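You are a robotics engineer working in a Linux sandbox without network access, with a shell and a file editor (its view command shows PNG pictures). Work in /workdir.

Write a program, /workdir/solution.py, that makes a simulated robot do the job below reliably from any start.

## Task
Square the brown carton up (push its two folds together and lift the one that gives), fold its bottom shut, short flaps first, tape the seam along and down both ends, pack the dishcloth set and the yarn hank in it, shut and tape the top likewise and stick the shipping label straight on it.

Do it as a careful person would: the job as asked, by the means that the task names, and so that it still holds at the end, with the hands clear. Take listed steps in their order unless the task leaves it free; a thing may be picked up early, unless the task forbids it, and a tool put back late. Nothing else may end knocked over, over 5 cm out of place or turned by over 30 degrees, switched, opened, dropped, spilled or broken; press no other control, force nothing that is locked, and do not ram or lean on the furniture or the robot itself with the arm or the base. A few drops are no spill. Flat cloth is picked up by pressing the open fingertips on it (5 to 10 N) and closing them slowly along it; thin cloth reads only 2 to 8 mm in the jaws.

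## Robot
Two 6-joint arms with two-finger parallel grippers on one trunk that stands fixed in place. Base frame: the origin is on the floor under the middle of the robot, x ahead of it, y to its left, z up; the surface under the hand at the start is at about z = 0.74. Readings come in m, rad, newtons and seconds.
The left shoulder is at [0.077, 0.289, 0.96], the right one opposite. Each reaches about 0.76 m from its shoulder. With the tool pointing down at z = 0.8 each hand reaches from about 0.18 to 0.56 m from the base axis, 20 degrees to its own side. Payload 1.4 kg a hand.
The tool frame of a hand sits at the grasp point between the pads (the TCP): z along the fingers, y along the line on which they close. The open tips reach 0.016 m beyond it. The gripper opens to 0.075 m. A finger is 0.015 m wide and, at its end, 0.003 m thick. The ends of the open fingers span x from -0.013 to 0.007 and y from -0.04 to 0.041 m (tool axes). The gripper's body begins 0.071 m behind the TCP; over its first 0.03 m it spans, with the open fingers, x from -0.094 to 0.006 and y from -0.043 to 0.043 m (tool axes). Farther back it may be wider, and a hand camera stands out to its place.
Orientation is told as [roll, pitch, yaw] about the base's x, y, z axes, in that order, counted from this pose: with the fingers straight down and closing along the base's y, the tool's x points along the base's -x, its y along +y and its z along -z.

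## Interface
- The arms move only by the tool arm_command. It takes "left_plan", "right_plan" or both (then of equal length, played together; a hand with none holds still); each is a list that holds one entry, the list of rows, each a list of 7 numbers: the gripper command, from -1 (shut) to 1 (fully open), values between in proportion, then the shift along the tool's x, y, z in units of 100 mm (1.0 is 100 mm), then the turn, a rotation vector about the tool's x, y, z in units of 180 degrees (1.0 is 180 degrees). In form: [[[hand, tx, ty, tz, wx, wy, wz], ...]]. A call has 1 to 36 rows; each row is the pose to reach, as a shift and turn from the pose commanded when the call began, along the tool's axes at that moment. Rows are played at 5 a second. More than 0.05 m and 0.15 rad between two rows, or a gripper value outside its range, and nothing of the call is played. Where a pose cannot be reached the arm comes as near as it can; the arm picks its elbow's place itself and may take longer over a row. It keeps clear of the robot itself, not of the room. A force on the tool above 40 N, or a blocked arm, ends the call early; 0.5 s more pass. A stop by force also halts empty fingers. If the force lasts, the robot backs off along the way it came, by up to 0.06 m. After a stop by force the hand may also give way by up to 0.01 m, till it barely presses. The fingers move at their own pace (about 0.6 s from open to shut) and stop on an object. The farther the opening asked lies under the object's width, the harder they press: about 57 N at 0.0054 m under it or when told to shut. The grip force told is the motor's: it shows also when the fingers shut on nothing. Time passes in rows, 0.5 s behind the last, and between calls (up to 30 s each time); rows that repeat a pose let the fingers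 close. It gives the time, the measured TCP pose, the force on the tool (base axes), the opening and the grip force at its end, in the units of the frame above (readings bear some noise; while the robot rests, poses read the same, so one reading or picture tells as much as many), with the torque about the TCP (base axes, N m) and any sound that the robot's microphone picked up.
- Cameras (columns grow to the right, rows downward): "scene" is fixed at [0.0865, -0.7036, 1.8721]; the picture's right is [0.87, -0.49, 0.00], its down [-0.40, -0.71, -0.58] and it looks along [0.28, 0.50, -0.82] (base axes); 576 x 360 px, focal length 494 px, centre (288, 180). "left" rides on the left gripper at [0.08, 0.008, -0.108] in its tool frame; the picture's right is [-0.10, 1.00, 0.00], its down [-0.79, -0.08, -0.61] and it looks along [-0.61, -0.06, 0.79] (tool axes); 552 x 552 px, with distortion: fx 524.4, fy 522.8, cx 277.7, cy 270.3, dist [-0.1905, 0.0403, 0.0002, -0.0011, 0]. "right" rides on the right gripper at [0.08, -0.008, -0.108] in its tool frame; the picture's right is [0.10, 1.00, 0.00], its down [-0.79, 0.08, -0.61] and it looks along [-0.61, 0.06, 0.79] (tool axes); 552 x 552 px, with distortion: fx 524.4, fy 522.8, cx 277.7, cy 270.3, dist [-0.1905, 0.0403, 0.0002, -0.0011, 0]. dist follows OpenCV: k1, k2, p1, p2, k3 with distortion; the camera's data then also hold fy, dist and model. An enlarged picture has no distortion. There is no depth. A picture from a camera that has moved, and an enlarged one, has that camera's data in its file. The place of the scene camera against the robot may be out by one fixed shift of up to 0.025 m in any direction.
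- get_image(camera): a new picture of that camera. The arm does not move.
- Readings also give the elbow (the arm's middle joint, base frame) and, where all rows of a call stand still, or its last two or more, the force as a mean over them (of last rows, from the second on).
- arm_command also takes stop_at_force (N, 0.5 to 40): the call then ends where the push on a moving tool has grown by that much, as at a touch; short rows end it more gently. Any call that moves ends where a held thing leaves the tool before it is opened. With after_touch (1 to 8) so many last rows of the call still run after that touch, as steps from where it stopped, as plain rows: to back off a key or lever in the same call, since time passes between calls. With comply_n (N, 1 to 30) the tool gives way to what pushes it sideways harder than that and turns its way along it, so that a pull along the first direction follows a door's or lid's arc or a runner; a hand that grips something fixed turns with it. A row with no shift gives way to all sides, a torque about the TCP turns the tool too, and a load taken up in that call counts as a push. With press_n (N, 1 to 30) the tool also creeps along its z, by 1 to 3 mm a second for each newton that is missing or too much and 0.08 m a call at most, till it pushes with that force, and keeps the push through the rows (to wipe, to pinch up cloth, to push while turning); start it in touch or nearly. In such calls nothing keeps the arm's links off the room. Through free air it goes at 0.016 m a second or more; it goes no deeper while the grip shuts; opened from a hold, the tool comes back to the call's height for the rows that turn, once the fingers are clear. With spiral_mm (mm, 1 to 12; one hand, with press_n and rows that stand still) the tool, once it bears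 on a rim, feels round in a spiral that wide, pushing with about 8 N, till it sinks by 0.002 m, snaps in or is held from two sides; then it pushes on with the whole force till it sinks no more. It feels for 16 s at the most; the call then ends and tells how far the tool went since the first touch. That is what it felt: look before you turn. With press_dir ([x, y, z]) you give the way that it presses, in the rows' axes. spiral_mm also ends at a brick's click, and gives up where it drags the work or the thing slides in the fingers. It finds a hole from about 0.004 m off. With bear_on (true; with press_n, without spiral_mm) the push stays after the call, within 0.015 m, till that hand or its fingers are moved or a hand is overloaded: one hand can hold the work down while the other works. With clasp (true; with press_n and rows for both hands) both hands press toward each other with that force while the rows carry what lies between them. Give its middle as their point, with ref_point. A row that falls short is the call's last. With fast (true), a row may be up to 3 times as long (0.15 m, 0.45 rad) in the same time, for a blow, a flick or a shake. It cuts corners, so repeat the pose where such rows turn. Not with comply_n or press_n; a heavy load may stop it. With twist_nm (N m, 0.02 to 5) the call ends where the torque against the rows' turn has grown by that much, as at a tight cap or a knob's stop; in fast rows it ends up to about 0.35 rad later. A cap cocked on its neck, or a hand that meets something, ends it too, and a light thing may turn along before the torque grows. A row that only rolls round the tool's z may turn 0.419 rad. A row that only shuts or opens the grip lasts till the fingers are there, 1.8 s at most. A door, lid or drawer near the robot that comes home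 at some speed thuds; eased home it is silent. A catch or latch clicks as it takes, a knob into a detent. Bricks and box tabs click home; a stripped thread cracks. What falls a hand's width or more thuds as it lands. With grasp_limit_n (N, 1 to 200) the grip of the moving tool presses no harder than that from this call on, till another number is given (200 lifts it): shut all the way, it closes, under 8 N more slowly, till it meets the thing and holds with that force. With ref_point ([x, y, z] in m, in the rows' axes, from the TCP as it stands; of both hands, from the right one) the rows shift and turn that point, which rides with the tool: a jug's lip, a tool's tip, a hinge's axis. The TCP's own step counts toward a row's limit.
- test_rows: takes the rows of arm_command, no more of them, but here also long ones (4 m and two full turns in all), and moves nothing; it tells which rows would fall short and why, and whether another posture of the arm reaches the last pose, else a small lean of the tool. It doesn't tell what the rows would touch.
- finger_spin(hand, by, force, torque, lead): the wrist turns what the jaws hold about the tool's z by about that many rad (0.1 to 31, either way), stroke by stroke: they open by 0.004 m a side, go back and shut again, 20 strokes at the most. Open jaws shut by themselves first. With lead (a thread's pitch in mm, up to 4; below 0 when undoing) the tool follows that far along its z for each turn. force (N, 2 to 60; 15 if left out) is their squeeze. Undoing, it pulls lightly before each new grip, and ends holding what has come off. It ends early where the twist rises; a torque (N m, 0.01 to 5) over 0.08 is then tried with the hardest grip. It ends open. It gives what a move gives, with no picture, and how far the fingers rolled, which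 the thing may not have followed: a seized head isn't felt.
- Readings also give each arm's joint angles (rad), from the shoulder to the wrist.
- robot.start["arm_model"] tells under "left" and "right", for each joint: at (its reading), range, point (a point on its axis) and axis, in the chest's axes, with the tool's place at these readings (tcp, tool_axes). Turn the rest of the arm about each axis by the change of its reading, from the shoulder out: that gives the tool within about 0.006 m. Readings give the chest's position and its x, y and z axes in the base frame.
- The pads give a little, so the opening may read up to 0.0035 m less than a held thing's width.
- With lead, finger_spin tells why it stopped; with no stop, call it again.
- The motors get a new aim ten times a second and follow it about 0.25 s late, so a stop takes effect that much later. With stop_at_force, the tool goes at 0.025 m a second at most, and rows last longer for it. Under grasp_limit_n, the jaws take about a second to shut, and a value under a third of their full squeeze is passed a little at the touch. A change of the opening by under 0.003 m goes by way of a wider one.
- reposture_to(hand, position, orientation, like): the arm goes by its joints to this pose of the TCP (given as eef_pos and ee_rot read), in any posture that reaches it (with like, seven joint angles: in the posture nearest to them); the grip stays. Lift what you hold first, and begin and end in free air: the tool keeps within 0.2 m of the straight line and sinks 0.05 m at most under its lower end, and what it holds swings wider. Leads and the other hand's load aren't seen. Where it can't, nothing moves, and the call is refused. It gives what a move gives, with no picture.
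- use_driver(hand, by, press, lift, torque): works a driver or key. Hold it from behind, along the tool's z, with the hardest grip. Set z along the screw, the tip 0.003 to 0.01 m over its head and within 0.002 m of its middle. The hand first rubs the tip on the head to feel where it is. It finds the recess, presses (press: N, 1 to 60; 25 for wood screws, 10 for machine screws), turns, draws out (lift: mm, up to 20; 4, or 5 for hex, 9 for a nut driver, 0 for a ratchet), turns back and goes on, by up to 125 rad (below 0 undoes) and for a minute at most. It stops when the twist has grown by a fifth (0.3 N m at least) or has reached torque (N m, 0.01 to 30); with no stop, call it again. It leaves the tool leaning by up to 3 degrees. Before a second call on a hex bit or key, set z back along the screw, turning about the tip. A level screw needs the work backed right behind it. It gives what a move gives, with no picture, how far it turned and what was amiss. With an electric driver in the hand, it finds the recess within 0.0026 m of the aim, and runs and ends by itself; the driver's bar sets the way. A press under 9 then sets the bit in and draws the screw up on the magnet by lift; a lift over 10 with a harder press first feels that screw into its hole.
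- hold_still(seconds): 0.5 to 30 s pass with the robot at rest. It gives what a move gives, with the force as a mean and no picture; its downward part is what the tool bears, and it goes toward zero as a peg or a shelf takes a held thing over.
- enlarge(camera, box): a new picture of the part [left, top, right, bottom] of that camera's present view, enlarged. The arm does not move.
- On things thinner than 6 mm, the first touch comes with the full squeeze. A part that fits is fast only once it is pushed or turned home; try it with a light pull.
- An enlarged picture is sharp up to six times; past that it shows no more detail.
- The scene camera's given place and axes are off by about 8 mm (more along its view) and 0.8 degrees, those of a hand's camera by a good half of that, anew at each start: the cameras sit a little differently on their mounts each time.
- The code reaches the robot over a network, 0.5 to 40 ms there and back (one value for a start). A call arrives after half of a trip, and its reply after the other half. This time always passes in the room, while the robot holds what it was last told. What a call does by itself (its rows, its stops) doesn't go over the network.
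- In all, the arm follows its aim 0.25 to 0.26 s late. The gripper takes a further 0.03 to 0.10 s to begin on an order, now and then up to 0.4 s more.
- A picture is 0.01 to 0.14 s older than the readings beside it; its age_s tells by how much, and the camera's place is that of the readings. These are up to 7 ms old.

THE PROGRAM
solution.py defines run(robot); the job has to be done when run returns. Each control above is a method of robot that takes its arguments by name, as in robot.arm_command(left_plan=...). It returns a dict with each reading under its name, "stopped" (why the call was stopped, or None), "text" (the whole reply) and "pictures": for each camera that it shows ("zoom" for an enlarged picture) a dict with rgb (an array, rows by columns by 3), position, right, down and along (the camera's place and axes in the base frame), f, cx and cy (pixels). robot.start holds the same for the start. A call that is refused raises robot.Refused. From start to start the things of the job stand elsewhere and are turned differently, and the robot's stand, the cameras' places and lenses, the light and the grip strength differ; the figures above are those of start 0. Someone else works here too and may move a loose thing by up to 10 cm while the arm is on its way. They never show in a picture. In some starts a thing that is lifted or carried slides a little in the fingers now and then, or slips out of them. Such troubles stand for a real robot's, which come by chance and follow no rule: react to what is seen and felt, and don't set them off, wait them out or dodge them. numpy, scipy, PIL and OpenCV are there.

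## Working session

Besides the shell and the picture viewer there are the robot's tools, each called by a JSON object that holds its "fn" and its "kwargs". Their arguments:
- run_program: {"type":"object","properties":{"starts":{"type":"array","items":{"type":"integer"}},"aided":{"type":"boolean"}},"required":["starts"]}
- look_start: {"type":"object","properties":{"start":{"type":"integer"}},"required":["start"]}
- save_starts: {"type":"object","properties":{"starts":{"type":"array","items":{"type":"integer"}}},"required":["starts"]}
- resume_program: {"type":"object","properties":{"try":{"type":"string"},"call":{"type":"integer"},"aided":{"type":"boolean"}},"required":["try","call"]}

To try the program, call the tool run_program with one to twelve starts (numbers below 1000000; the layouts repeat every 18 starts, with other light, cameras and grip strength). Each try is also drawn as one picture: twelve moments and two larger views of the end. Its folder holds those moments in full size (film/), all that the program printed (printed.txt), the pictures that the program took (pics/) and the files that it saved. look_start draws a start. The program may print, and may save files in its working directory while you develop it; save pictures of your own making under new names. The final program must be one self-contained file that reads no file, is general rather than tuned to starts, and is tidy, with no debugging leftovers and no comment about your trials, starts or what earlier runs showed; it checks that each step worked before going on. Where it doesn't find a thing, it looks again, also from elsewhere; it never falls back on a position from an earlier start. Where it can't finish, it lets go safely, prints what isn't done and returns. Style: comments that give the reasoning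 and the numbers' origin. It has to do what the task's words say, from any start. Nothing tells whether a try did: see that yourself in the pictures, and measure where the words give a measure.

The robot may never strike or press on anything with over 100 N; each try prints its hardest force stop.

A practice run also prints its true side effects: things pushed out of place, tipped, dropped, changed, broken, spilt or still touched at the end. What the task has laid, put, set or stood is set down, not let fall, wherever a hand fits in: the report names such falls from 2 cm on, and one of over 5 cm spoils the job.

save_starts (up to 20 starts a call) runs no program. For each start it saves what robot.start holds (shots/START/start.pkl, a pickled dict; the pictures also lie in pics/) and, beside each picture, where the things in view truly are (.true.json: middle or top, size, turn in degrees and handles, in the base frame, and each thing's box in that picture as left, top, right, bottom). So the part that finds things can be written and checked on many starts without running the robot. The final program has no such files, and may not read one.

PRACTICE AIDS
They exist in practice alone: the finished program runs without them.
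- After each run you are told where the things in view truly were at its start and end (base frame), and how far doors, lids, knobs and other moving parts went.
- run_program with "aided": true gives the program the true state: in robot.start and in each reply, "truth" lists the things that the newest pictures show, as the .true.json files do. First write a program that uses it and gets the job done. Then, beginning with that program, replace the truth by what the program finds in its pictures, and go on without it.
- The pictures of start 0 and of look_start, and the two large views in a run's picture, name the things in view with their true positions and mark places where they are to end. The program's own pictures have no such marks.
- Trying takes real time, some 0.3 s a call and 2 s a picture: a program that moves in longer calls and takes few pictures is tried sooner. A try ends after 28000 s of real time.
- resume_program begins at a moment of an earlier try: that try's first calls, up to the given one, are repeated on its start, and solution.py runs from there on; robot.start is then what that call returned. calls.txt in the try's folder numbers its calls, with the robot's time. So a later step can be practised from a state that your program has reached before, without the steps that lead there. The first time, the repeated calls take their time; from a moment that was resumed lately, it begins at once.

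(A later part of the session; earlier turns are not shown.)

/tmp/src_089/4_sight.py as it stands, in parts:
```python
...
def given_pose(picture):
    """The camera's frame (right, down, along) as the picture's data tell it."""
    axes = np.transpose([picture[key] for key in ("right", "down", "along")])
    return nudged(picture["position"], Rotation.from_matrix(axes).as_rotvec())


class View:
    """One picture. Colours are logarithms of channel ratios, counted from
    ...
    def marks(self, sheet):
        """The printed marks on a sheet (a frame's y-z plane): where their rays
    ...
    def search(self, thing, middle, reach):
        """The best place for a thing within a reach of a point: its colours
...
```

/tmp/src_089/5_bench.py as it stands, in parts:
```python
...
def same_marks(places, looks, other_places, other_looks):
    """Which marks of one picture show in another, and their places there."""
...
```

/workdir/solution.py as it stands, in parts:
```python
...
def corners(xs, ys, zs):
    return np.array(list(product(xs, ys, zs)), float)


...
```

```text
truly, at the start (base frame, m): brown carton middle [0.452, 0.047, 0.742], turned -98.0 degrees; dishcloth set middle [0.335, 0.306, 0.765], turned 99.0 degrees; brown carton inside top [0.408, 0.053, 0.819], turned -98.0 degrees; yarn hank middle [0.547, 0.298, 0.766], turned -123.0 degrees; shipping label middle [0.554, -0.344, 0.815], turned -73.0 degrees; brown carton back bottom flap middle [0.343, -0.088, 0.751], turned to 0.0 degrees (shut 90.0, open 0.0); brown carton right bottom flap middle [0.342, -0.124, 0.744], turned to -0.0 degrees (shut 90.0, open 0.0); brown carton back wall middle [0.431, -0.101, 0.751], turned to 178.0 degrees (shut 90.0, open 0.0); brown carton right wall middle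 [0.426, -0.136, 0.744], turned to 2.0 degrees (shut 90.0, open 0.0); brown carton front bottom flap middle [0.364, 0.06, 0.742], turned to 0.0 degrees (shut 90.0, open 0.0); brown carton back top flap middle [0.519, -0.114, 0.751], turned to 0.0 degrees (shut 90.0, open 0.0); brown carton right top flap middle [0.51, -0.148, 0.744], turned to -0.0 degrees (shut 90.0, open 0.0); brown carton left bottom flap middle [0.373, 0.094, 0.749], turned to 0.0 degrees (shut 90.0, open 0.0); brown carton left wall middle [0.457, 0.082, 0.749], turned to 2.0 degrees (shut 90.0, open 0.0); brown carton front top flap middle [0.54, 0.035, 0.742], turned to 0.0 degrees (shut 90.0, open 0.0); red tape gun middle [0.41, -0.351, 0.769], turned -89.0 degrees
truly, at the end (base frame, m): brown carton middle [0.495, -0.017, 0.792], turned -93.0 degrees; shipping label middle [0.396, -0.018, 0.845], turned -4.0 degrees; brown carton right top flap middle [0.414, -0.086, 0.839], turned to 89.7 degrees (shut 90.0, open 0.0); brown carton back top flap middle [0.38, -0.011, 0.843], turned to 90.0 degrees (shut 90.0, open 0.0); brown carton left top flap middle [0.423, 0.061, 0.839], turned to 89.7 degrees (shut 90.0, open 0.0); brown carton front top flap middle [0.457, -0.015, 0.843], turned to 89.9 degrees (shut 90.0, open 0.0); brown carton right wall middle [0.412, -0.125, 0.792], turned to 89.8 degrees (shut 90.0, open 0.0); brown carton back wall middle [0.342, -0.009, 0.792], turned to 90.2 degrees (shut 90.0, open 0.0); brown carton left wall middle [0.425, 0.099, 0.792], turned to 89.8 degrees (shut 90.0, open 0.0); red tape gun middle [0.412, -0.359, 0.769], turned -93.0 degrees
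truly, parts that move: brown carton back bottom flap turns from 90 (shut) to 0 (open) degrees: 0 at the start, 0 to 90.3 on the way, 90 at the end; brown carton right bottom flap turns from 90 (shut) to 0 (open) degrees: -0 at the start, -0 to 109.7 on the way, 89.7 at the end; brown carton back wall turns from 90 (shut) to 0 (open) degrees: 178 at the start, 45 to 178 on the way, 90.2 at the end; brown carton right wall turns from 90 (shut) to 0 (open) degrees: 2 at the start, 2 to 135 on the way, 89.8 at the end; brown carton front bottom flap turns from 90 (shut) to 0 (open) degrees: 0 at the start, 0 to 90.3 on the way, 90 at the end; brown carton back top flap turns from 90 (shut) to 0 (open) degrees: 0 at the start, -4.1 to 90.3 on the way, 90 at the end; brown carton right top flap turns from 90 (shut) to 0 (open) degrees: -0 at the start, -0 to 110 on the way, 89.7 at the end; brown carton left bottom flap turns from 90 (shut) to 0 (open) degrees: 0 at the start, 0 to 116.7 on the way, 89.7 at the end
The carton is packed, taped and labelled.

start 116: the program ran to its end; ended at 1207 s after 501 calls; force stops 0; side effects: none; picture: runs/089_start116/film.png
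truly, at the start (base frame, m): brown carton middle [0.404, 0.012, 0.742], turned -95.0 degrees; dishcloth set middle [0.371, 0.301, 0.765], turned 106.0 degrees; brown carton inside top [0.359, 0.015, 0.818], turned -95.0 degrees; yarn hank middle [0.545, 0.319, 0.766], turned 142.0 degrees; shipping label middle [0.522, -0.42, 0.815], turned -108.0 degrees; brown carton left bottom flap middle [0.322, 0.054, 0.748], turned to 0.0 degrees (shut 90.0, open 0.0); brown carton back bottom flap middle [0.302, -0.13, 0.751], turned to 0.0 degrees (shut 90.0, open 0.0); brown carton front bottom flap middle [0.315, 0.019, 0.742], turned to 0.0 degrees (shut 90.0, open 0.0); brown carton left wall middle [0.407, 0.046, 0.748], turned to 2.0 degrees (shut 90.0, open 0.0); brown carton back wall middle [0.39, -0.138, 0.751], turned to 178.0 degrees (shut 90.0, open 0.0); brown carton right wall middle [0.387, -0.173, 0.744], turned to 2.0 degrees (shut 90.0, open 0.0); brown carton left top flap middle [0.491, 0.039, 0.748], turned to 0.0 degrees (shut 90.0, open 0.0); brown carton front top flap middle [0.492, 0.004, 0.742], turned to 0.0 degrees (shut 90.0, open 0.0); brown carton back top flap middle [0.479, -0.146, 0.751], turned to 0.0 degrees (shut 90.0, open 0.0)
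truly, at the end (base frame, m): brown carton middle [0.496, -0.059, 0.792], turned -120.0 degrees; dishcloth set middle [0.393, -0.002, 0.772], turned 60.0 degrees; shipping label middle [0.41, -0.015, 0.845], turned -31.0 degrees; brown carton right top flap middle [0.393, -0.085, 0.839], turned to 89.8 degrees (shut 90.0, open 0.0); brown carton front top flap middle [0.463, -0.04, 0.843], turned to 90.1 degrees (shut 90.0, open 0.0); brown carton back top flap middle [0.396, -0.002, 0.843], turned to 90.1 degrees (shut 90.0, open 0.0); brown carton left top flap middle [0.466, 0.043, 0.839], turned to 89.8 degrees (shut 90.0, open 0.0); brown carton right wall middle [0.373, -0.118, 0.792], turned to 89.9 degrees (shut 90.0, open 0.0); brown carton back wall middle [0.363, 0.018, 0.792], turned to 90.1 degrees (shut 90.0, open 0.0); brown carton left wall middle [0.485, 0.076, 0.792], turned to 89.9 degrees (shut 90.0, open 0.0); brown carton front bottom flap middle [0.463, -0.04, 0.742], turned to 90.0 degrees (shut 90.0, open 0.0); carton leaflet middle [0.732, -0.106, 0.873], turned -90.0 degrees
truly, parts that move: brown carton left bottom flap turns from 90 (shut) to 0 (open) degrees: 0 at the start, 0 to 116.4 on the way, 89.7 at the end; brown carton back bottom flap turns from 90 (shut) to 0 (open) degrees: 0 at the start, 0 to 90.3 on the way, 90 at the end; brown carton front bottom flap turns from 90 (shut) to 0 (open) degrees: 0 at the start, 0 to 90.3 on the way, 90 at the end; brown carton left wall turns from 90 (shut) to 0 (open) degrees: 2 at the start, 2 to 135 on the way, 89.9 at the end; brown carton back wall turns from 90 (shut) to 0 (open) degrees: 178 at the start, 45 to 178 on the way, 90.1 at the end; brown carton right wall turns from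 90 (shut) to 0 (open) degrees: 2 at the start, 2 to 135 on the way, 89.9 at the end; brown carton left top flap turns from 90 (shut) to 0 (open) degrees: 0 at the start, 0 to 118 on the way, 89.8 at the end; brown carton front top flap turns from 90 (shut) to 0 (open) degrees: 0 at the start, -3.8 to 90.3 on the way, 90.1 at the end
The carton is packed, taped and labelled.

start 117: the program ran to its end; ended at 926 s after 537 calls; force stops 0; side effects: none; picture: runs/089_start117/film.png
truly, at the start (base frame, m): brown carton middle [0.397, 0.096, 0.742], turned 17.0 degrees; dishcloth set middle [0.369, 0.485, 0.765], turned 158.0 degrees; brown carton inside top [0.411, 0.054, 0.818], turned 17.0 degrees; yarn hank middle [0.605, 0.467, 0.766], turned -172.0 degrees; shipping label middle [0.601, -0.263, 0.815], turned -115.0 degrees; brown carton left top flap middle [0.339, 0.167, 0.748], turned to 0.0 degrees (shut 90.0, open 0.0); brown carton front top flap middle [0.371, 0.181, 0.742], turned to 0.0 degrees (shut 90.0, open 0.0); brown carton left bottom flap middle [0.389, 0.005, 0.748], turned to 0.0 degrees (shut 90.0, open 0.0); brown carton left wall middle [0.364, 0.086, 0.748], turned to 2.0 degrees (shut 90.0, open 0.0); brown carton front bottom flap middle [0.424, 0.012, 0.742], turned to 0.0 degrees (shut 90.0, open 0.0); brown carton back top flap middle [0.515, 0.226, 0.751], turned to 0.0 degrees (shut 90.0, open 0.0); brown carton back wall middle [0.541, 0.141, 0.751], turned to 178.0 degrees (shut 90.0, open 0.0); brown carton back bottom flap middle [0.567, 0.056, 0.751], turned to 0.0 degrees (shut 90.0, open 0.0); red tape gun middle [0.427, -0.321, 0.769], turned -90.0 degrees
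truly, at the end (base frame, m): dishcloth set middle [0.369, 0.485, 0.765], turned 158.0 degrees; brown carton inside top [0.413, 0.058, 0.818], turned 17.0 degrees; yarn hank middle [0.605, 0.467, 0.766], turned -172.0 degrees; shipping label middle [0.601, -0.263, 0.815], turned -115.0 degrees; red tape gun middle [0.427, -0.321, 0.769], turned -90.0 degrees
truly, parts that move: brown carton left top flap turns from 90 (shut) to 0 (open) degrees: 0 at the start, 0 to 0 on the way, 0 at the end; brown carton front top flap turns from 90 (shut) to 0 (open) degrees: 0 at the start, 0 to 0 on the way, 0 at the end; brown carton left bottom flap turns from 90 (shut) to 0 (open) degrees: 0 at the start, 0 to 0 on the way, 0 at the end; brown carton left wall turns from 90 (shut) to 0 (open) degrees: 2 at the start, 2 to 2 on the way, 2 at the end; brown carton front bottom flap turns from 90 (shut) to 0 (open) degrees: 0 at the start, 0 to 0 on the way, 0 at the end; brown carton back top flap turns from 90 (shut) to 0 (open) degrees: 0 at the start, 0 to 0 on the way, 0 at the end; brown carton back wall turns from 90 (shut) to 0 (open) degrees: 178 at the start, 178 to 178 on the way, 178 at the end; brown carton back bottom flap turns from 90 (shut) to 0 (open) degrees: 0 at the start, 0 to 0 on the way, 0 at the end
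Setback: the hands' cameras did not see the leaflet
Setback: the hands' cameras did not see the leaflet
Setback: the hands' cameras did not see the leaflet
Setback: the hands' cameras did not see the leaflet
Setback: the hands' cameras did not see the leaflet
Setback: the hands' cameras did not see the leaflet
Not done: finding the things; squaring the carton up; turning it bottom up; folding the bottom's short flaps; folding the bottom's long flaps; taping the bottom; putting the gun back; checking the bottom's tape; laying it on its side; turning it top up; packing the dishcloth set; packing the yarn hank; folding the top's short flaps; folding the top's long flaps; taping the top; putting the gun back; checking the top's tape; laying the label on; pressing the label on

start 118: the program ran to its end; ended at 1133 s after 479 calls; force stops 0; side effects: none; picture: runs/089_start118/film.png
truly, at the start (base frame, m): brown carton middle [0.413, -0.035, 0.742], turned -90.0 degrees; dishcloth set middle [0.346, 0.227, 0.765], turned -68.0 degrees; brown carton inside top [0.368, -0.035, 0.818], turned -90.0 degrees; yarn hank middle [0.506, 0.326, 0.766], turned -78.0 degrees; shipping label middle [0.538, -0.46, 0.815], turned -90.0 degrees; brown carton left bottom flap middle [0.328, 0.0, 0.748], turned to 0.0 degrees (shut 90.0, open 0.0); brown carton left wall middle [0.413, 0.0, 0.748], turned to 2.0 degrees (shut 90.0, open 0.0); brown carton front bottom flap middle [0.324, -0.035, 0.742], turned to 0.0 degrees (shut 90.0, open 0.0); brown carton back bottom flap middle [0.324, -0.185, 0.751], turned to 0.0 degrees (shut 90.0, open 0.0); brown carton right bottom flap middle [0.328, -0.22, 0.744], turned to -0.0 degrees (shut 90.0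, open 0.0); brown carton left top flap middle [0.498, 0.0, 0.748], turned to 0.0 degrees (shut 90.0, open 0.0); brown carton back wall middle [0.413, -0.185, 0.751], turned to 178.0 degrees (shut 90.0, open 0.0); brown carton right wall middle [0.413, -0.22, 0.744], turned to 2.0 degrees (shut 90.0, open 0.0); brown carton front top flap middle [0.502, -0.035, 0.742], turned to 0.0 degrees (shut 90.0, open 0.0); brown carton back top flap middle [0.502, -0.185, 0.751], turned to 0.0 degrees (shut 90.0, open 0.0); brown carton right top flap middle [0.498, -0.22, 0.744], turned to -0.0 degrees (shut 90.0, open 0.0)
truly, at the end (base frame, m): brown carton middle [0.499, -0.02, 0.792], turned -93.0 degrees; shipping label middle [0.404, -0.018, 0.845], turned -4.0 degrees; brown carton left top flap middle [0.426, 0.057, 0.839], turned to 89.9 degrees (shut 90.0, open 0.0); brown carton back top flap middle [0.384, -0.015, 0.843], turned to 90.2 degrees (shut 90.0, open 0.0); brown carton left wall middle [0.427, 0.095, 0.792], turned to 89.8 degrees (shut 90.0, open 0.0); brown carton front top flap middle [0.461, -0.018, 0.843], turned to 90.1 degrees (shut 90.0, open 0.0); brown carton back wall middle [0.346, -0.013, 0.792], turned to 90.2 degrees (shut 90.0, open 0.0); brown carton right top flap middle [0.419, -0.09, 0.839], turned to 89.9 degrees (shut 90.0, open 0.0); brown carton right wall middle [0.417, -0.128, 0.792], turned to 89.8 degrees (shut 90.0, open 0.0)
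truly, parts that move: brown carton left bottom flap turns from 90 (shut) to 0 (open) degrees: 0 at the start, 0 to 112.9 on the way, 89.7 at the end; brown carton left wall turns from 90 (shut) to 0 (open) degrees: 2 at the start, 2 to 135 on the way, 89.8 at the end; brown carton front bottom flap turns from 90 (shut) to 0 (open) degrees: 0 at the start, -1.5 to 90.3 on the way, 90 at the end; brown carton back bottom flap turns from 90 (shut) to 0 (open) degrees: 0 at the start, 0 to 90.3 on the way, 90 at the end; brown carton right bottom flap turns from 90 (shut) to 0 (open) degrees: -0 at the start, -0 to 108.9 on the way, 89.7 at the end; brown carton left top flap turns from 90 (shut) to 0 (open) degrees: 0 at the start, 0 to 115 on the way, 89.9 at the end; brown carton back wall turns from 90 (shut) to 0 (open) degrees: 178 at the start, 45 to 178 on the way, 90.2 at the end; brown carton right wall turns from 90 (shut) to 0 (open) degrees: 2 at the start, 2 to 135 on the way, 89.8 at the end
The carton is packed, taped and labelled.

start 119: the program ran to its end; ended at 1244 s after 521 calls; force stops 0; side effects: none; picture: runs/089_start119/film.png
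truly, at the start (base frame, m): brown carton middle [0.389, 0.113, 0.742], turned -83.0 degrees; dishcloth set middle [0.469, 0.358, 0.765], turned 38.0 degrees; brown carton inside top [0.344, 0.108, 0.818], turned -83.0 degrees; yarn hank middle [0.617, 0.159, 0.766], turned -98.0 degrees; shipping label middle [0.558, -0.256, 0.815], turned -98.0 degrees; brown carton back bottom flap middle [0.319, -0.047, 0.751], turned to 0.0 degrees (shut 90.0, open 0.0); brown carton back wall middle [0.407, -0.036, 0.751], turned to 178.0 degrees (shut 90.0, open 0.0); brown carton back top flap middle [0.495, -0.025, 0.751], turned to 0.0 degrees (shut 90.0, open 0.0); brown carton left wall middle [0.385, 0.148, 0.748], turned to 2.0 degrees (shut 90.0, open 0.0); brown carton left bottom flap middle [0.3, 0.138, 0.748], turned to 0.0 degrees (shut 90.0, open 0.0); brown carton front bottom flap middle [0.301, 0.102, 0.742], turned to 0.0 degrees (shut 90.0, open 0.0); brown carton left top flap middle [0.469, 0.158, 0.748], turned to 0.0 degrees (shut 90.0, open 0.0); brown carton front top flap middle [0.477, 0.124, 0.742], turned to 0.0 degrees (shut 90.0, open 0.0); label feeder middle [0.584, -0.26, 0.777], turned -98.0 degrees; red tape gun middle [0.403, -0.377, 0.769], turned -101.0 degrees
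truly, at the end (base frame, m): brown carton middle [0.503, -0.017, 0.792], turned -92.0 degrees; shipping label middle [0.407, -0.021, 0.845], turned -2.0 degrees; brown carton left top flap middle [0.428, 0.059, 0.839], turned to 89.9 degrees (shut 90.0, open 0.0); brown carton back top flap middle [0.387, -0.014, 0.843], turned to 90.2 degrees (shut 90.0, open 0.0); brown carton left wall middle [0.429, 0.097, 0.792], turned to 89.8 degrees (shut 90.0, open 0.0); brown carton front top flap middle [0.465, -0.016, 0.843], turned to 90.2 degrees (shut 90.0, open 0.0); brown carton back wall middle [0.349, -0.013, 0.792], turned to 90.2 degrees (shut 90.0, open 0.0); brown carton right top flap middle [0.424, -0.088, 0.839], turned to 89.9 degrees (shut 90.0, open 0.0); brown carton right wall middle [0.423, -0.127, 0.792], turned to 89.8 degrees (shut 90.0, open 0.0); red tape gun middle [0.4, -0.381, 0.769], turned -101.0 degrees
truly, parts that move: brown carton back bottom flap turns from 90 (shut) to 0 (open) degrees: 0 at the start, 0 to 90.3 on the way, 90 at the end; brown carton back wall turns from 90 (shut) to 0 (open) degrees: 178 at the start, 45 to 178 on the way, 90.2 at the end; brown carton back top flap turns from 90 (shut) to 0 (open) degrees: 0 at the start, -2.9 to 90.3 on the way, 90.2 at the end; brown carton left wall turns from 90 (shut) to 0 (open) degrees: 2 at the start, 2 to 135 on the way, 89.8 at the end; brown carton left bottom flap turns from 90 (shut) to 0 (open) degrees: 0 at the start, 0 to 117.1 on the way, 89.7 at the end; brown carton front bottom flap turns from 90 (shut) to 0 (open) degrees: 0 at the start, -1.5 to 90.3 on the way, 90 at the end; brown carton left top flap turns from 90 (shut) to 0 (open) degrees: 0 at the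 start, 0 to 118.5 on the way, 89.9 at the end; brown carton front top flap turns from 90 (shut) to 0 (open) degrees: 0 at the start, -3.1 to 90.3 on the way, 90.2 at the end
Setback: the roller did not meet the carton where it should
The carton is packed, taped and labelled.

start 120: the program ran to its end; ended at 1123 s after 491 calls; force stops 0; side effects: none; picture: runs/089_start120/film.png
truly, at the start (base frame, m): brown carton middle [0.493, 0.097, 0.742], turned -80.0 degrees; dishcloth set middle [0.361, 0.397, 0.765], turned 120.0 degrees; brown carton inside top [0.449, 0.09, 0.818], turned -80.0 degrees; yarn hank middle [0.565, 0.361, 0.766], turned 33.0 degrees; shipping label middle [0.544, -0.306, 0.815], turned -71.0 degrees; brown carton back bottom flap middle [0.43, -0.066, 0.751], turned to 0.0 degrees (shut 90.0, open 0.0); brown carton front bottom flap middle [0.405, 0.082, 0.742], turned to 0.0 degrees (shut 90.0, open 0.0); brown carton right bottom flap middle [0.44, -0.1, 0.744], turned to -0.0 degrees (shut 90.0, open 0.0); brown carton left bottom flap middle [0.403, 0.117, 0.748], turned to 0.0 degrees (shut 90.0, open 0.0); brown carton back wall middle [0.518, -0.051, 0.751], turned to 178.0 degrees (shut 90.0, open 0.0); brown carton right wall middle [0.524, -0.086, 0.744], turned to 2.0 degrees (shut 90.0, open 0.0); brown carton left wall middle [0.487, 0.132, 0.748], turned to 2.0 degrees (shut 90.0, open 0.0); red tape gun middle [0.367, -0.307, 0.769], turned -87.0 degrees; brown carton back top flap middle [0.605, -0.036, 0.751], turned to 0.0 degrees (shut 90.0, open 0.0); brown carton front top flap middle [0.581, 0.112, 0.742], turned to 0.0 degrees (shut 90.0, open 0.0); brown carton left top flap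 middle [0.571, 0.146, 0.748], turned to 0.0 degrees (shut 90.0, open 0.0)
truly, at the end (base frame, m): brown carton middle [0.492, -0.006, 0.792], turned -92.0 degrees; shipping label middle [0.397, -0.006, 0.845], turned -4.0 degrees; brown carton left top flap middle [0.418, 0.07, 0.839], turned to 89.9 degrees (shut 90.0, open 0.0); brown carton back top flap middle [0.377, -0.002, 0.843], turned to 90.2 degrees (shut 90.0, open 0.0); brown carton left wall middle [0.42, 0.108, 0.792], turned to 89.8 degrees (shut 90.0, open 0.0); brown carton front top flap middle [0.454, -0.005, 0.843], turned to 90.1 degrees (shut 90.0, open 0.0); brown carton back wall middle [0.339, -0.001, 0.792], turned to 90.2 degrees (shut 90.0, open 0.0); brown carton right top flap middle [0.413, -0.077, 0.839], turned to 89.9 degrees (shut 90.0, open 0.0); brown carton right wall middle [0.411, -0.115, 0.792], turned to 89.8 degrees (shut 90.0, open 0.0)
truly, parts that move: brown carton back bottom flap turns from 90 (shut) to 0 (open) degrees: 0 at the start, 0 to 90.3 on the way, 90 at the end; brown carton front bottom flap turns from 90 (shut) to 0 (open) degrees: 0 at the start, 0 to 90.3 on the way, 90 at the end; brown carton right bottom flap turns from 90 (shut) to 0 (open) degrees: -0 at the start, -0 to 111.1 on the way, 89.7 at the end; brown carton left bottom flap turns from 90 (shut) to 0 (open) degrees: 0 at the start, 0 to 117.1 on the way, 89.7 at the end; brown carton back wall turns from 90 (shut) to 0 (open) degrees: 178 at the start, 45 to 178 on the way, 90.2 at the end; brown carton right wall turns from 90 (shut) to 0 (open) degrees: 2 at the start, 2 to 135 on the way, 89.8 at the end; brown carton left wall turns from 90 (shut) to 0 (open) degrees: 2 at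 the start, 2 to 135 on the way, 89.8 at the end; brown carton back top flap turns from 90 (shut) to 0 (open) degrees: 0 at the start, -3.8 to 90.3 on the way, 90.2 at the end
Setback: the gun has turned in the fingers
The carton is packed, taped and labelled.
```

```bash
cd /workdir; sed -n 1,76p src/5_bench.py; sed -n 264,340p src/5_bench.py; rm -f v/a.png; P=runs/089_start117/pics; ls $P/*.png | head -36 | xargs -n1 basename | tr '\n' ' '; python3 mont.py v/a.png 7 220 $(ls $P/*.png | head -35)
```

```text
# ------------------------------------------------------ what is on the table

def same_marks(places, looks, other_places, other_looks):
    """Which marks of one picture show in another, and their places there."""
    if min(len(places), len(other_places)) > 20:
        pairs = np.array([(best.queryIdx, best.trainIdx) for best, second
                          in cv2.BFMatcher().knnMatch(looks, other_looks, 2)
                          if best.distance < 0.75 * second.distance])
        if len(pairs) > 20:
            pairs = pairs[np.unique(pairs[:, 1], return_index=True)[1]]  # one to one
        if len(pairs) > 20:
            marks, found = pairs[:, 0], other_places[pairs[:, 1]]
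            agree = cv2.findHomography(places[marks, 1:], found[:, 1:], cv2.RANSAC,
                                       0.0015)[1].ravel() > 0
            if agree.sum() > 20 and found[agree, 1:].std(0).min() > 0.015:
                return marks[agree], found[agree]
    return (), ()


def calibration(sights, touches, mounts, home):
    """The joints' zeros, the arms' shifts and the cameras' nudges with which
    the rays meet best and the fingertips touch the flat carton at its height.
    A sight is a camera, its pose as believed, the numbers of the marks seen,
    and the rays toward them in its axes; the first is the scene camera's.
    In their posture at the start (home), the hands are within 5 mm or so."""
    cameras, poses, marks, rays = zip(*sights)
    shot = np.repeat(np.arange(len(sights)), list(map(len, marks)))
    cameras, poses = np.array(cameras), np.array(poses)
    marks, rays = np.concatenate(marks), np.vstack(rays)
    shared = np.bincount(marks)[marks] > 3
    shot, rays = shot[shared], (rays / length(rays)[:, None])[shared, :, None]
    marks = np.unique(marks[shared], return_inverse=True)[1]
    by_mark = np.eye(marks.max() + 1)[marks].T
    joints = {hand: joints_of(hand, poses[cameras == hand] @ inverse(mounts[hand]))[0]
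              for hand in SIDE}

    touches = {hand: joints_of(hand, touches[hand])[0] for hand in SIDE}

    def unpack(x):
        """The unknowns count in their usual sizes (m and rad). The last ones
        are what is left unexplained in the joints at each picture."""
        x = x.reshape(-1, 6)
        zero = x[:2] * (0.015, 0.015, 0.015, 0.04, 0.04, 0.02)
        shift = [at(*0.02 * three) for three in x[2].reshape(2, 3)]
        askew = [nudged(*six.reshape(2, 3) * [[size], [0.012]])
                 for six, size in zip(x[3:6], (0.004, 0.004, 0.02))]
        return [dict(zip((*SIDE, "scene"), part)) for part in (zero, shift, askew)], 0.0015 * x[5:]

    def misses(x):
        (zero, shift, askew), jitter = unpack(x)
        true, gaps = poses @ askew["scene"], []
        for hand in SIDE:
            tools = tool_of(hand, joints[hand] + zero[hand] + jitter[cameras == hand])
            true[cameras == hand] = shift[hand] @ tools @ mounts[hand] @ askew[hand]
            touch, start = shift[hand] @ tool_of(hand, [touches[hand], home[hand]] + zero[hand])
            gaps += [apply(touch, TIP)[2] - TABLE - FLAT_HIGH,
                     *(start - tool_of(hand, home[hand]))[:3, 3] / 5]
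        ways, origins = true[shot, :3, :3] @ rays, true[shot, :3, 3:]
        across = np.eye(3) - ways * ways.transpose(0, 2, 1)
        meetings = np.linalg.solve(np.tensordot(by_mark, across, 1),
                                   np.tensordot(by_mark, across @ origins, 1))
        toward = meetings[marks] - origins
        angles = across @ toward / (ways * toward).sum(1, keepdims=True)
        return np.r_[1000 * angles.ravel(), 1000 * np.array(gaps), x]  # mrad and mm

    start = np.zeros(6 * (5 + len(sights)))
    best = least_squares(misses, start, max_nfev=5, x_scale=20)
    dbg('calcost', best.cost, abs(best.fun).max(), best.fun[-len(start) - 8:-len(start)])  # dev
    if abs(best.fun).max() > 8:
        raise Setback("the calibration did not add up")
    return unpack(best.x)[0]


class Bench:
    """Finds the things, and keeps the arms' list of obstacles up to date."""

    # ---- calibration

    def _viewpoints(self, hand, point, count=10):
        """Postures, as unlike as can be, in which a hand's camera faces a point."""
        arms = self.arms
        joints = arms.chance.uniform(ROAM_LOW, ROAM_HIGH, (300000, 6))
        cameras = tool_of(hand, joints) @ self.mounts[hand]
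        rays = point - cameras[:, :3, 3]
        far = length(rays)
        good = (((rays * cameras[:, :3, 2]).sum(1) > 0.96 * far) & (rays[:, 0] > 0.7 * far)
                & (cameras[:, 2, 3] < TABLE + 0.35))
        good[good] = arms.gaps(hand, joints[good], WIDE).min(1) > 0.045
        if good.sum() < count:
            raise Setback("the hands find no room to face the leaflet")
        # The print shows well within 0.55 m; a far leaflet needs a wider choice.
        joints = joints[good & (far <= np.sort(far[good])[:120].max(initial=0.55))]
        chosen = [arms.joints(hand)]
        for _ in range(count):
            unlike = length((joints[:, None] - chosen) / joints.std(0)).min(1)
            chosen.append(joints[unlike.argmax()])
        return tool_of(hand, np.array(sorted(chosen[1:], key=lambda q: q[5])))

    def _touch(self, hand):
        """A hand's pose with its fingertips on the flat carton's upper wall."""
        def poses(y, lean):
            point = apply(self.carton, (0, y, FLAT_HIGH))
            pose = tips_at(*point, heading=bearing(hand, point), lean=lean)
            return [pose, at(z=0.1) @ pose, at(z=-0.04) @ pose]

        arms, options = self.arms, product((-0.08, -0.14, -0.2), range(5, 50, 5))
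        pose = poses(*max(options, key=lambda option: min(
            arms.solve(hand, poses(*option))[1].min(), 0.3) - option[1] / 300))[0]
        arms.travel(hand, at(z=0.1) @ pose, 0)
        arms.move({hand: at(z=0.025) @ pose})
        if not arms.lower(hand, 0.07):
            raise Setback("the fingers did not meet the flat carton")
        touch = arms.pose(hand)
        arms.move({hand: at(z=0.1) @ pose})
        return touch

    def _calibrate(self):
        """Each joint reads up to 4 degrees wrong and each camera sits askew,
        which adds up to 0.03 m at the fingers. So all cameras look at the
        leaflet's print, and those errors are chosen so that the rays toward
        each printed mark meet."""
        arms, sheet = self.arms, self.arms.room["leaflet"][0].frame
        middle = apply(sheet, (0, 0, 0.14))
        self.stand_back(apply(sheet, corners((0,), np.r_[-0.2:0.2:5j], np.r_[0:0.3:4j])))
        quarters = apply(sheet, corners((0,), (-0.1, 0.1), (0.07, 0.21)))
        places, looks = map(np.vstack, zip(*[self.zoom(quarter, 0.22).marks(sheet)
                                             for quarter in quarters]))
        sights = [("scene", self.scene.pose, np.arange(len(places)), places)]
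        touches = {}
        for hand in SIDE:
            parked = arms.aim[hand]
            for pose in self._viewpoints(hand, middle):
                arms.travel(hand, pose, WIDE)
                arms.move({hand: pose})  # lets the arm come to rest
                view = self.look(hand)
                sights.append((hand, view.pose, *same_marks(places, looks, *view.marks(sheet))))
            touches[hand] = self._touch(hand)
            arms.travel(hand, parked, WIDE)
        pickle.dump((sights, sheet, self.mounts, touches, arms.home), open('cal.pkl', 'wb')); dbg('marks', [len(s[2]) for s in sights])  # dev
        sights = [(camera, pose, marks, apply(inverse(pose) @ sheet, places))
                  for camera, pose, marks, places in sights if len(marks)]
        if any(sum(sight[0] == hand for sight in sights) < 6 for hand in SIDE):
            raise Setback("the hands' cameras did not see the leaflet")
        zero, shift, askew = calibration(
            sights, touches, {hand: self.mounts[hand] @ self.askew[hand] for hand in SIDE},
            arms.home)
        for hand in SIDE:
            arms.adjust(hand, zero[hand], shift[hand])
        self.askew = {camera: self.askew[camera] @ askew[camera] for camera in askew}
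        dbg('cal', *[(1000 * z).round() for z in zero.values()], *[(1000 * a[:3, 3]).round() for a in (*shift.values(), *askew.values())])  # dev

    # ---- the table

000_left.png 000_right.png 000_scene.png 006_zoom.png 010_scene.png 011_scene.png 012_zoom.png 013_zoom.png 014_zoom.png 015_zoom.png 020_left.png 024_left.png 028_left.png 032_left.png 035_left.png 039_left.png 043_left.png 047_left.png 051_left.png 054_left.png 070_right.png 073_right.png 077_right.png 080_right.png 084_right.png 087_right.png 091_right.png 094_right.png 098_right.png 101_right.png 115_zoom.png 116_scene.png 117_scene.png 118_zoom.png 119_zoom.png 120_zoom.png 
```

View /workdir/v/a.png

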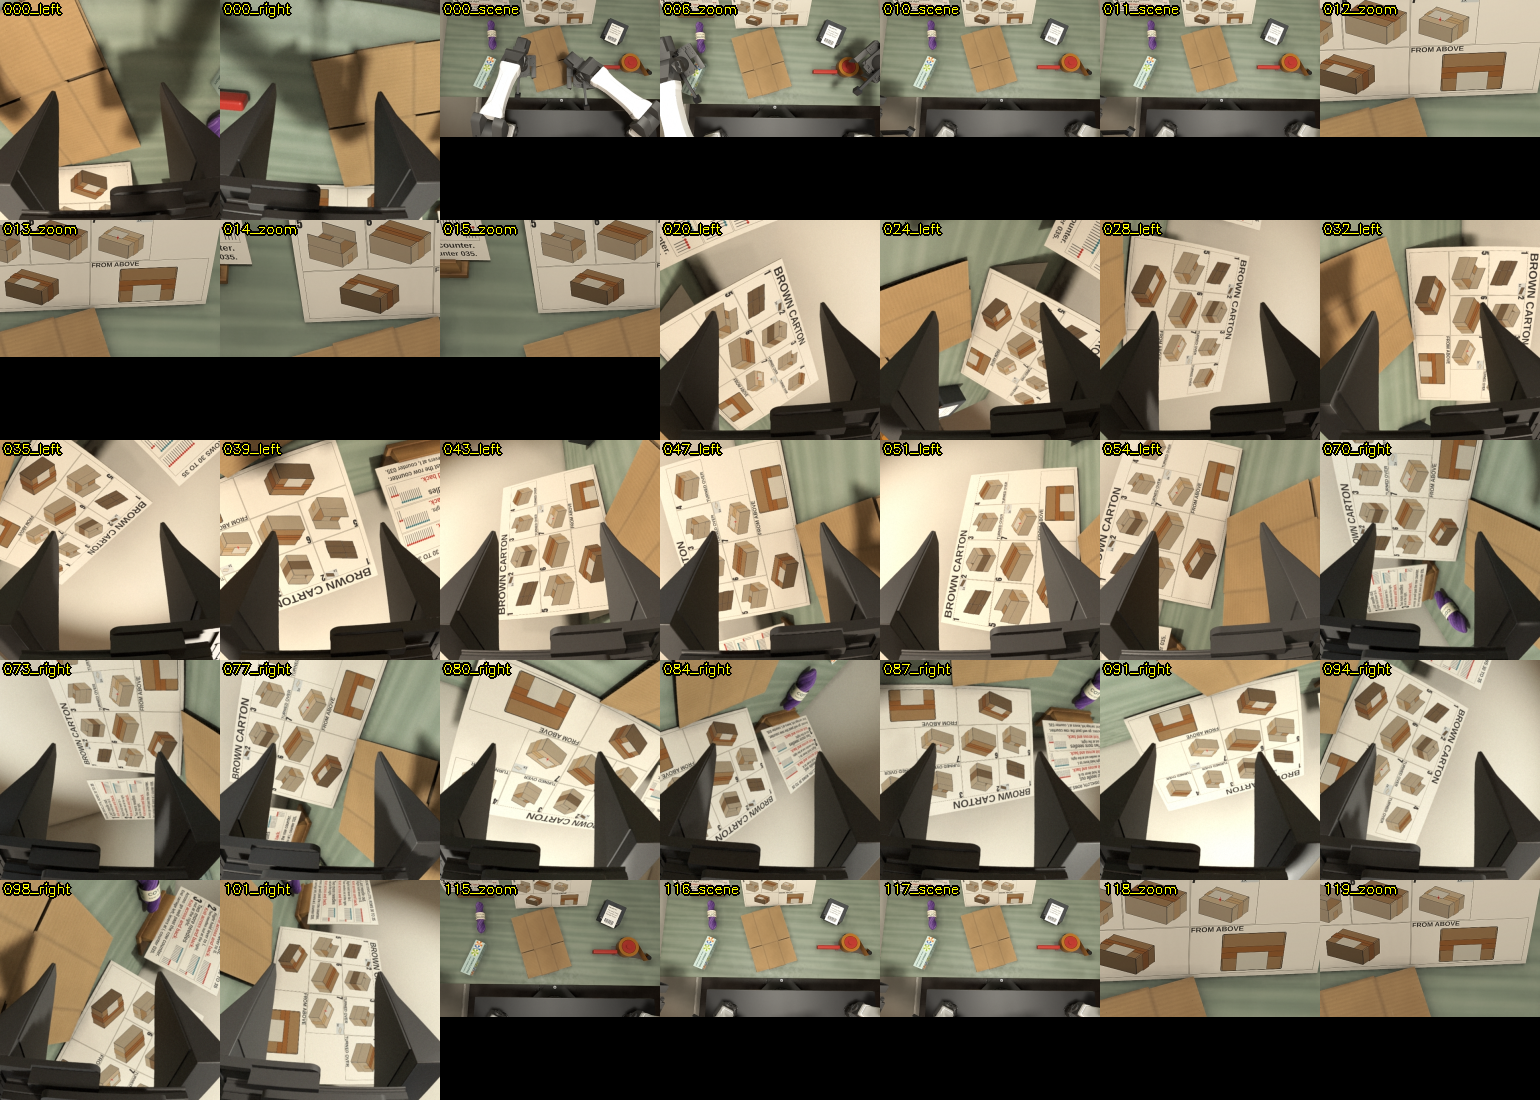

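```bash
cd /workdir; grep -n "def marks" -A26 src/4_sight.py; sed -n 103,132p src/5_bench.py; python3 - <<'E'
import glob,re,collections,numpy as np
D=collections.defaultdict(dict)
for f in sorted(glob.glob('runs/0[6-8]*/out.txt')):
    s=int(re.search(r'start(\d+)',f)[1])
    m=re.search(r'marks (\[.*\])',open(f).read())
    if m:
        v=eval(m[1]); D[s%18][s]=f"{s}:{v[0]}/{int(np.median(v[1:]))}/{sum(x>0 for x in v[1:11])},{sum(x>0 for x in v[11:])}"
for k in sorted(D): print(k,*D[k].values())
E
cat runs/089_start117/pics/020_left.json | head -c 600; grep -n "def pview" -A10 lib.py | cut -c1-220
```

```text
113:    def marks(self, sheet):
114-        """The printed marks on a sheet (a frame's y-z plane): where their rays
115-        meet it, and what they look like. The sheet is first mapped flat at
116-        1 mm a pixel, so that they look alike from everywhere."""
117-        ys, zs = np.arange(-0.28, 0.28, 0.001), np.arange(-0.03, 0.35, 0.001)
118-        grid = apply(sheet, corners((0,), ys, zs)).reshape(len(ys), len(zs), 3)
119-        flat = np.uint8(np.clip(160 + 110 * self.sample(self.light, grid), 0, 255))
120-        found, looks = cv2.SIFT_create(1500).detectAndCompute(flat, None)
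121-        places = [(0, ys[0] + mark.pt[1] / 1000, zs[0] + mark.pt[0] / 1000)
122-                  for mark in found]
123-        return np.reshape(places, (-1, 3)), looks if found else np.zeros((0, 128), np.float32)
124-
125-    def outline(self, frame, shape):
126-        return paint(self.size, [self.pixels(apply(frame, p)) for p in shape])
127-
128-    def judge(self, frame, shape, image):
129-        """The share of a shape that can be seen, and the share of that which
130-        has the colour."""
131-        points = np.vstack([(2 * a + b) / 3 for part in shape for a in part for b in part])
132-        seen = self.outline(frame, shape) * self.open
133-        return (self.sample(self.open, apply(frame, [points])).mean(),
134-                (seen * image).sum() / max(seen.sum(), 1))
135-
136-    def overlap(self, frame, shape, image):
137-        """Intersection over union of a shape and the patches of a colour that
138-        it touches, as far as 0.03 m round it."""
139-        inside = self.outline(frame, shape) > 0
    def _view(self, camera, picture):
        carrier, mounted = given_pose(picture), self.mounts[camera]
        if camera in SIDE:
            tool = self.arms.corrected(camera, carrier @ inverse(mounted))
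            pose = tool @ mounted @ self.askew[camera]
        else:
            pose = mounted @ self.askew[camera] @ inverse(mounted) @ carrier
        view = View(picture, pose, self.tint[camera])
        self.tint[camera] = view.tint
        return view

    def look(self, camera):
        picture = self.robot.get_image(camera=camera)["pictures"][camera]
        return self._view(camera, picture)

    def zoom(self, point, span):
        """The scene camera's picture of a span round a point, with the robot
        marked as hiding what is behind it."""
        rows, columns = self.scene.size
        full = np.array([columns, rows]) / 2
        half = full * min(span * self.scene.scale(point) / rows, 1)
        middle = np.clip(self.scene.pixels(point), half, 2 * full - half)
        box = np.r_[middle - half, middle + half].astype(int).tolist()
        picture = self.robot.enlarge(camera="scene", box=box)["pictures"]["zoom"]
        view = self._view("scene", picture)
        view.open -= view.outline(at(-0.015), [BEAM.points(2)])
        for hand in SIDE:
            view.hide(self.arms.bulk(hand))
        return view

0 36:949/69/10,10 54:1115/76/10,10 72:964/63/10,10 90:1126/78/9,10
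1 1:1026/79/10,10 19:1060/88/10,10 37:1035/69/10,10 55:1064/89/10,10 73:962/66/9,10 91:972/53/9,10
2 2:1246/89/10,10 20:1197/40/10,8 38:1266/36/9,7 56:940/48/10,10 74:1042/59/9,10 92:1046/34/10,9
3 3:919/107/10,10 21:937/68/10,10 39:985/84/10,9 57:1003/72/10,10 75:935/67/10,10 93:1031/89/10,10
4 4:1007/96/10,10 22:1161/56/10,10 40:894/64/10,10 58:1119/79/9,10 76:1022/67/10,10 94:947/69/10,10
5 5:1078/140/10,10 23:919/33/10,8 41:1101/69/10,10 59:1028/52/10,10 77:827/42/10,9 95:958/61/10,10
6 6:884/137/10,10 42:851/91/10,10 60:873/63/10,10 78:969/57/10,10 96:913/72/10,10
7 7:1012/132/10,10 43:1143/57/10,10 61:927/55/10,10 79:937/67/10,10
8 8:1329/147/10,10 44:1188/71/10,10 62:1285/82/10,10 80:1212/74/10,10
9 9:1153/48/7,10 27:1132/69/9,10 45:1202/74/10,10 63:997/35/9,10 81:1109/70/10,10
10 10:912/115/10,10 46:867/79/10,10 64:867/71/10,10 82:888/76/10,10
11 11:953/64/10,10 29:995/47/10,8 47:948/67/10,10 65:1133/69/10,10 83:1052/60/10,10
12 12:994/121/10,10 30:1031/79/10,10 48:874/97/10,10 66:1122/69/10,10 84:1006/90/10,10
13 13:964/79/10,10 31:1145/57/10,10 49:1102/74/10,10 67:1108/70/10,10 85:1202/67/10,10 103:1023/76/10,10
14 14:1063/128/10,10 32:1041/81/10,10 50:1141/71/10,10 68:1155/63/10,10 86:1143/94/10,10
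15 15:937/75/10,10 33:1102/67/10,10 51:957/58/10,10 69:916/82/10,10 87:1099/65/10,10
16 16:1007/101/10,10 52:985/50/10,9 70:964/47/8,10 88:1011/56/10,10
17 17:1016/117/10,10 35:1016/81/10,10 53:928/82/10,10 71:1040/55/10,10 89:1081/59/10,9
{"position": [0.4173, 0.4019, 1.0489], "right": [0.0632, -0.3566, 0.9322], "down": [-0.6229, -0.7438, -0.2423], "along": [0.7798, -0.5653, -0.2691], "f": 524.4, "cx": 277.7, "cy": 270.3, "fy": 522.8, "dist": [-0.1905, 0.0403, 0.0002, -0.0011, 0], "model": "radial", "age_s": 0.037}27:def pview(f):
28-    d=pickle.load(open(f,'rb'));p=d['args'][0];v=View(*d['args']);v.open=np.float32(d['open']);v.bgr=p['rgb'][...,::-1].copy();v.d=d
29-    if 'dist' in p:
30-        K=np.diag([p['f'],p['fy'],1.]);K[:2,2]=v.centre;v.bgr=cv2.undistort(v.bgr,K,np.array(p['dist'],float))
31-    v.rgb=v.bgr[...,::-1].copy();return v
32-def dbg(*a,**k): pass
33-snap=true=dbg
34-def loadck(f):
35-    import zlib,base64,io
36-    class U(pickle.Unpickler):
37-        def persistent_load(s,k): return None if k=='robot' else globals()[k]
```

```bash
cd /workdir; sed -n 77,91p src/5_bench.py; grep -n "def given_pose" -A8 src/4_sight.py; grep -n "    def __init__" -A42 src/4_sight.py | cut -d- -f2- | head -50; cat > /tmp/m.py <<'E'
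import sys,json,glob,pickle; sys.path.insert(0,'/workdir')
from solution import *
def load(f):
    p=json.load(open(f[:-3]+'json')); p['rgb']=cv2.imread(f)[...,::-1].copy(); return p
def data(run,calrun=None):
    sheet=pickle.load(open(f'{calrun or run}/cal.pkl','rb'))[1]
    fs=sorted(glob.glob(run+'/pics/*.png'))[3:]
    i=[k for k,f in enumerate(fs) if f.endswith('left.png')][0]
    out=[]
    for f in fs[i-4:i+20]:
        p=load(f); out.append(View(p,given_pose(p),None).marks(sheet))
    return sheet,out
if __name__=='__main__':
    last=lambda s:[f[:-8] for f in sorted(glob.glob(f'runs/*_start{s}/cal.pkl')) if glob.glob(f[:-8]+'/pics/*.png')][-1]
    for s in (117,63,81,92,38,23,70,86):
        try: sheet,out=data('runs/089_start117',last(9)) if s==117 else data(last(s))
        except IndexError: print(s,'no pics'); continue
        Q=corners((0,),(-0.1,0.1),(0.07,0.21))
        for mode in (0,1):
            Z=[(p[k],l[k]) for i,(p,l) in enumerate(out[:4]) for k in [cKDTree(Q).query(p)[1]==i if mode else slice(None)]]
            P,L=map(np.vstack,zip(*Z))
            print(s,mode,len(P),[len(same_marks(P,L,*o)[0]) for o in out[4:]])
E
python3 /tmp/m.py
```

```text
    def __init__(self, robot, arms):
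        self.robot, self.arms = robot, arms
        given = {camera: given_pose(picture)
                 for camera, picture in robot.start["pictures"].items()}
        self.mounts = {hand: inverse(arms.reading(hand)) @ given[hand] for hand in SIDE}
        self.mounts["scene"] = given["scene"]
        self.askew = dict.fromkeys(self.mounts, at())  # cameras on their mounts
        self.scene = View(robot.start["pictures"]["scene"], given["scene"], None)
        self.tint = dict.fromkeys(self.mounts, self.scene.tint)
        self.place = {}
        self.shape = THINGS[FLAT].looks[0][1]  # the carton's, as it was last seen
        self.suspected = at()  # where it last seemed to have been moved
        self.bare = self.near_edge = None
        self._wall_in(-0.6, 0.55)

22:def given_pose(picture):
23-    """The camera's frame (right, down, along) as the picture's data tell it."""
24-    axes = np.transpose([picture[key] for key in ("right", "down", "along")])
25-    return nudged(picture["position"], Rotation.from_matrix(axes).as_rotvec())
26-
27-
28-class View:
29-    """One picture. Colours are logarithms of channel ratios, counted from
30-    the green table's: that takes out the exposure and the colour cast."""
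32:    def __init__(self, picture, pose, tint):
        rgb = picture["rgb"]
        self.size = rgb.shape[:2]
        self.pose, self.origin, self.axes = pose, pose[:3, 3], pose[:3, :3].T
        self.focal = picture["f"]
        self.centre = np.array([picture["cx"], picture["cy"]])
        if "dist" in picture:
            lens = np.diag([self.focal, picture["fy"], 1.0])
            lens[:2, 2] = self.centre
            rgb = cv2.undistort(rgb, lens, np.array(picture["dist"], float))
        rgb = cv2.GaussianBlur(rgb.astype(np.float32), (0, 0), 1)
        r, g, b = np.moveaxis(np.log(rgb + 4), -1, 0)
        tones = np.stack([r - g, g - b, g], -1)
        green = (r - g < 0.05) & (abs(2 * g - r - b - 0.25) < 0.11) & (g > 4.2)
        enough = tint is None or green.mean() > 0.08
        self.tint = np.median(tones[green], 0) if enough else tint
        self.red, self.yellow, self.light = np.moveaxis(tones - self.tint, -1, 0)
        self.open = np.ones(self.size, np.float32)  # 0 where something hides it

    def pixels(self, points):
        local = (points - self.origin) @ self.axes.T
        depth = np.maximum(local[..., 2:], 0.02)
        return self.centre + self.focal * local[..., :2] / depth

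    def scale(self, point):
        """Pixels to the metre at a point."""
        return self.focal / max((point - self.origin) @ self.axes[2], 0.02)

    def hide(self, balls):
        for ball in balls:
            place = np.clip(self.pixels(ball[:3]), -9999, 9999)
            radius = (ball[3] + 0.012) * self.scale(ball[:3])
            cv2.circle(self.open, tuple(map(int, place)), int(radius), 0, -1)

    def colour(self, name):
        """How much each pixel has of a colour. Each level lies half way
        between that colour and its nearest neighbour in the scene."""
        red, yellow, light = self.red, self.yellow, self.light
        green = yellow - red  # shade and the light's warmth leave this alone
        grey = above(-green, 0.08) * above(-red, -0.24) * above(yellow, -0.42)
        if name == "table":  # the walls are less green and more red
            return above(-abs(green), -0.1) * above(green - red, -0.14) * above(light, -0.85)
        if name == "board":
117 0 652 [0, 0, 0, 0, 0, 0, 24, 31, 0, 33, 0, 0, 26, 33, 0, 26, 28, 0, 0, 0]
117 1 259 [0, 0, 0, 0, 0, 0, 0, 22, 0, 25, 0, 0, 0, 25, 0, 0, 0, 0, 0, 0]
63 0 999 [0, 29, 21, 33, 34, 32, 45, 29, 43, 41, 38, 30, 26, 26, 36, 0, 32, 42, 40, 44]
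63 1 405 [0, 27, 21, 25, 31, 26, 28, 0, 36, 34, 30, 26, 0, 22, 28, 0, 26, 31, 33, 37]
81 0 1086 [64, 32, 49, 59, 88, 50, 52, 62, 63, 75, 105, 77, 84, 89, 54, 107, 61, 65, 43, 59]
81 1 518 [56, 24, 39, 44, 80, 44, 34, 51, 45, 53, 73, 63, 65, 70, 39, 76, 49, 51, 39, 46]
92 0 1053 [39, 25, 23, 50, 34, 33, 30, 77, 53, 46, 25, 22, 50, 34, 42, 35, 27, 27, 40, 0]
92 1 467 [30, 0, 0, 33, 25, 28, 33, 60, 49, 46, 26, 0, 37, 28, 37, 31, 26, 24, 32, 0]Traceback (most recent call last):
  File "/tmp/m.py", line 21, in <module>
    P,L=map(np.vstack,zip(*Z))
    ^^^
ValueError: not enough values to unpack (expected 2, got 0)
```

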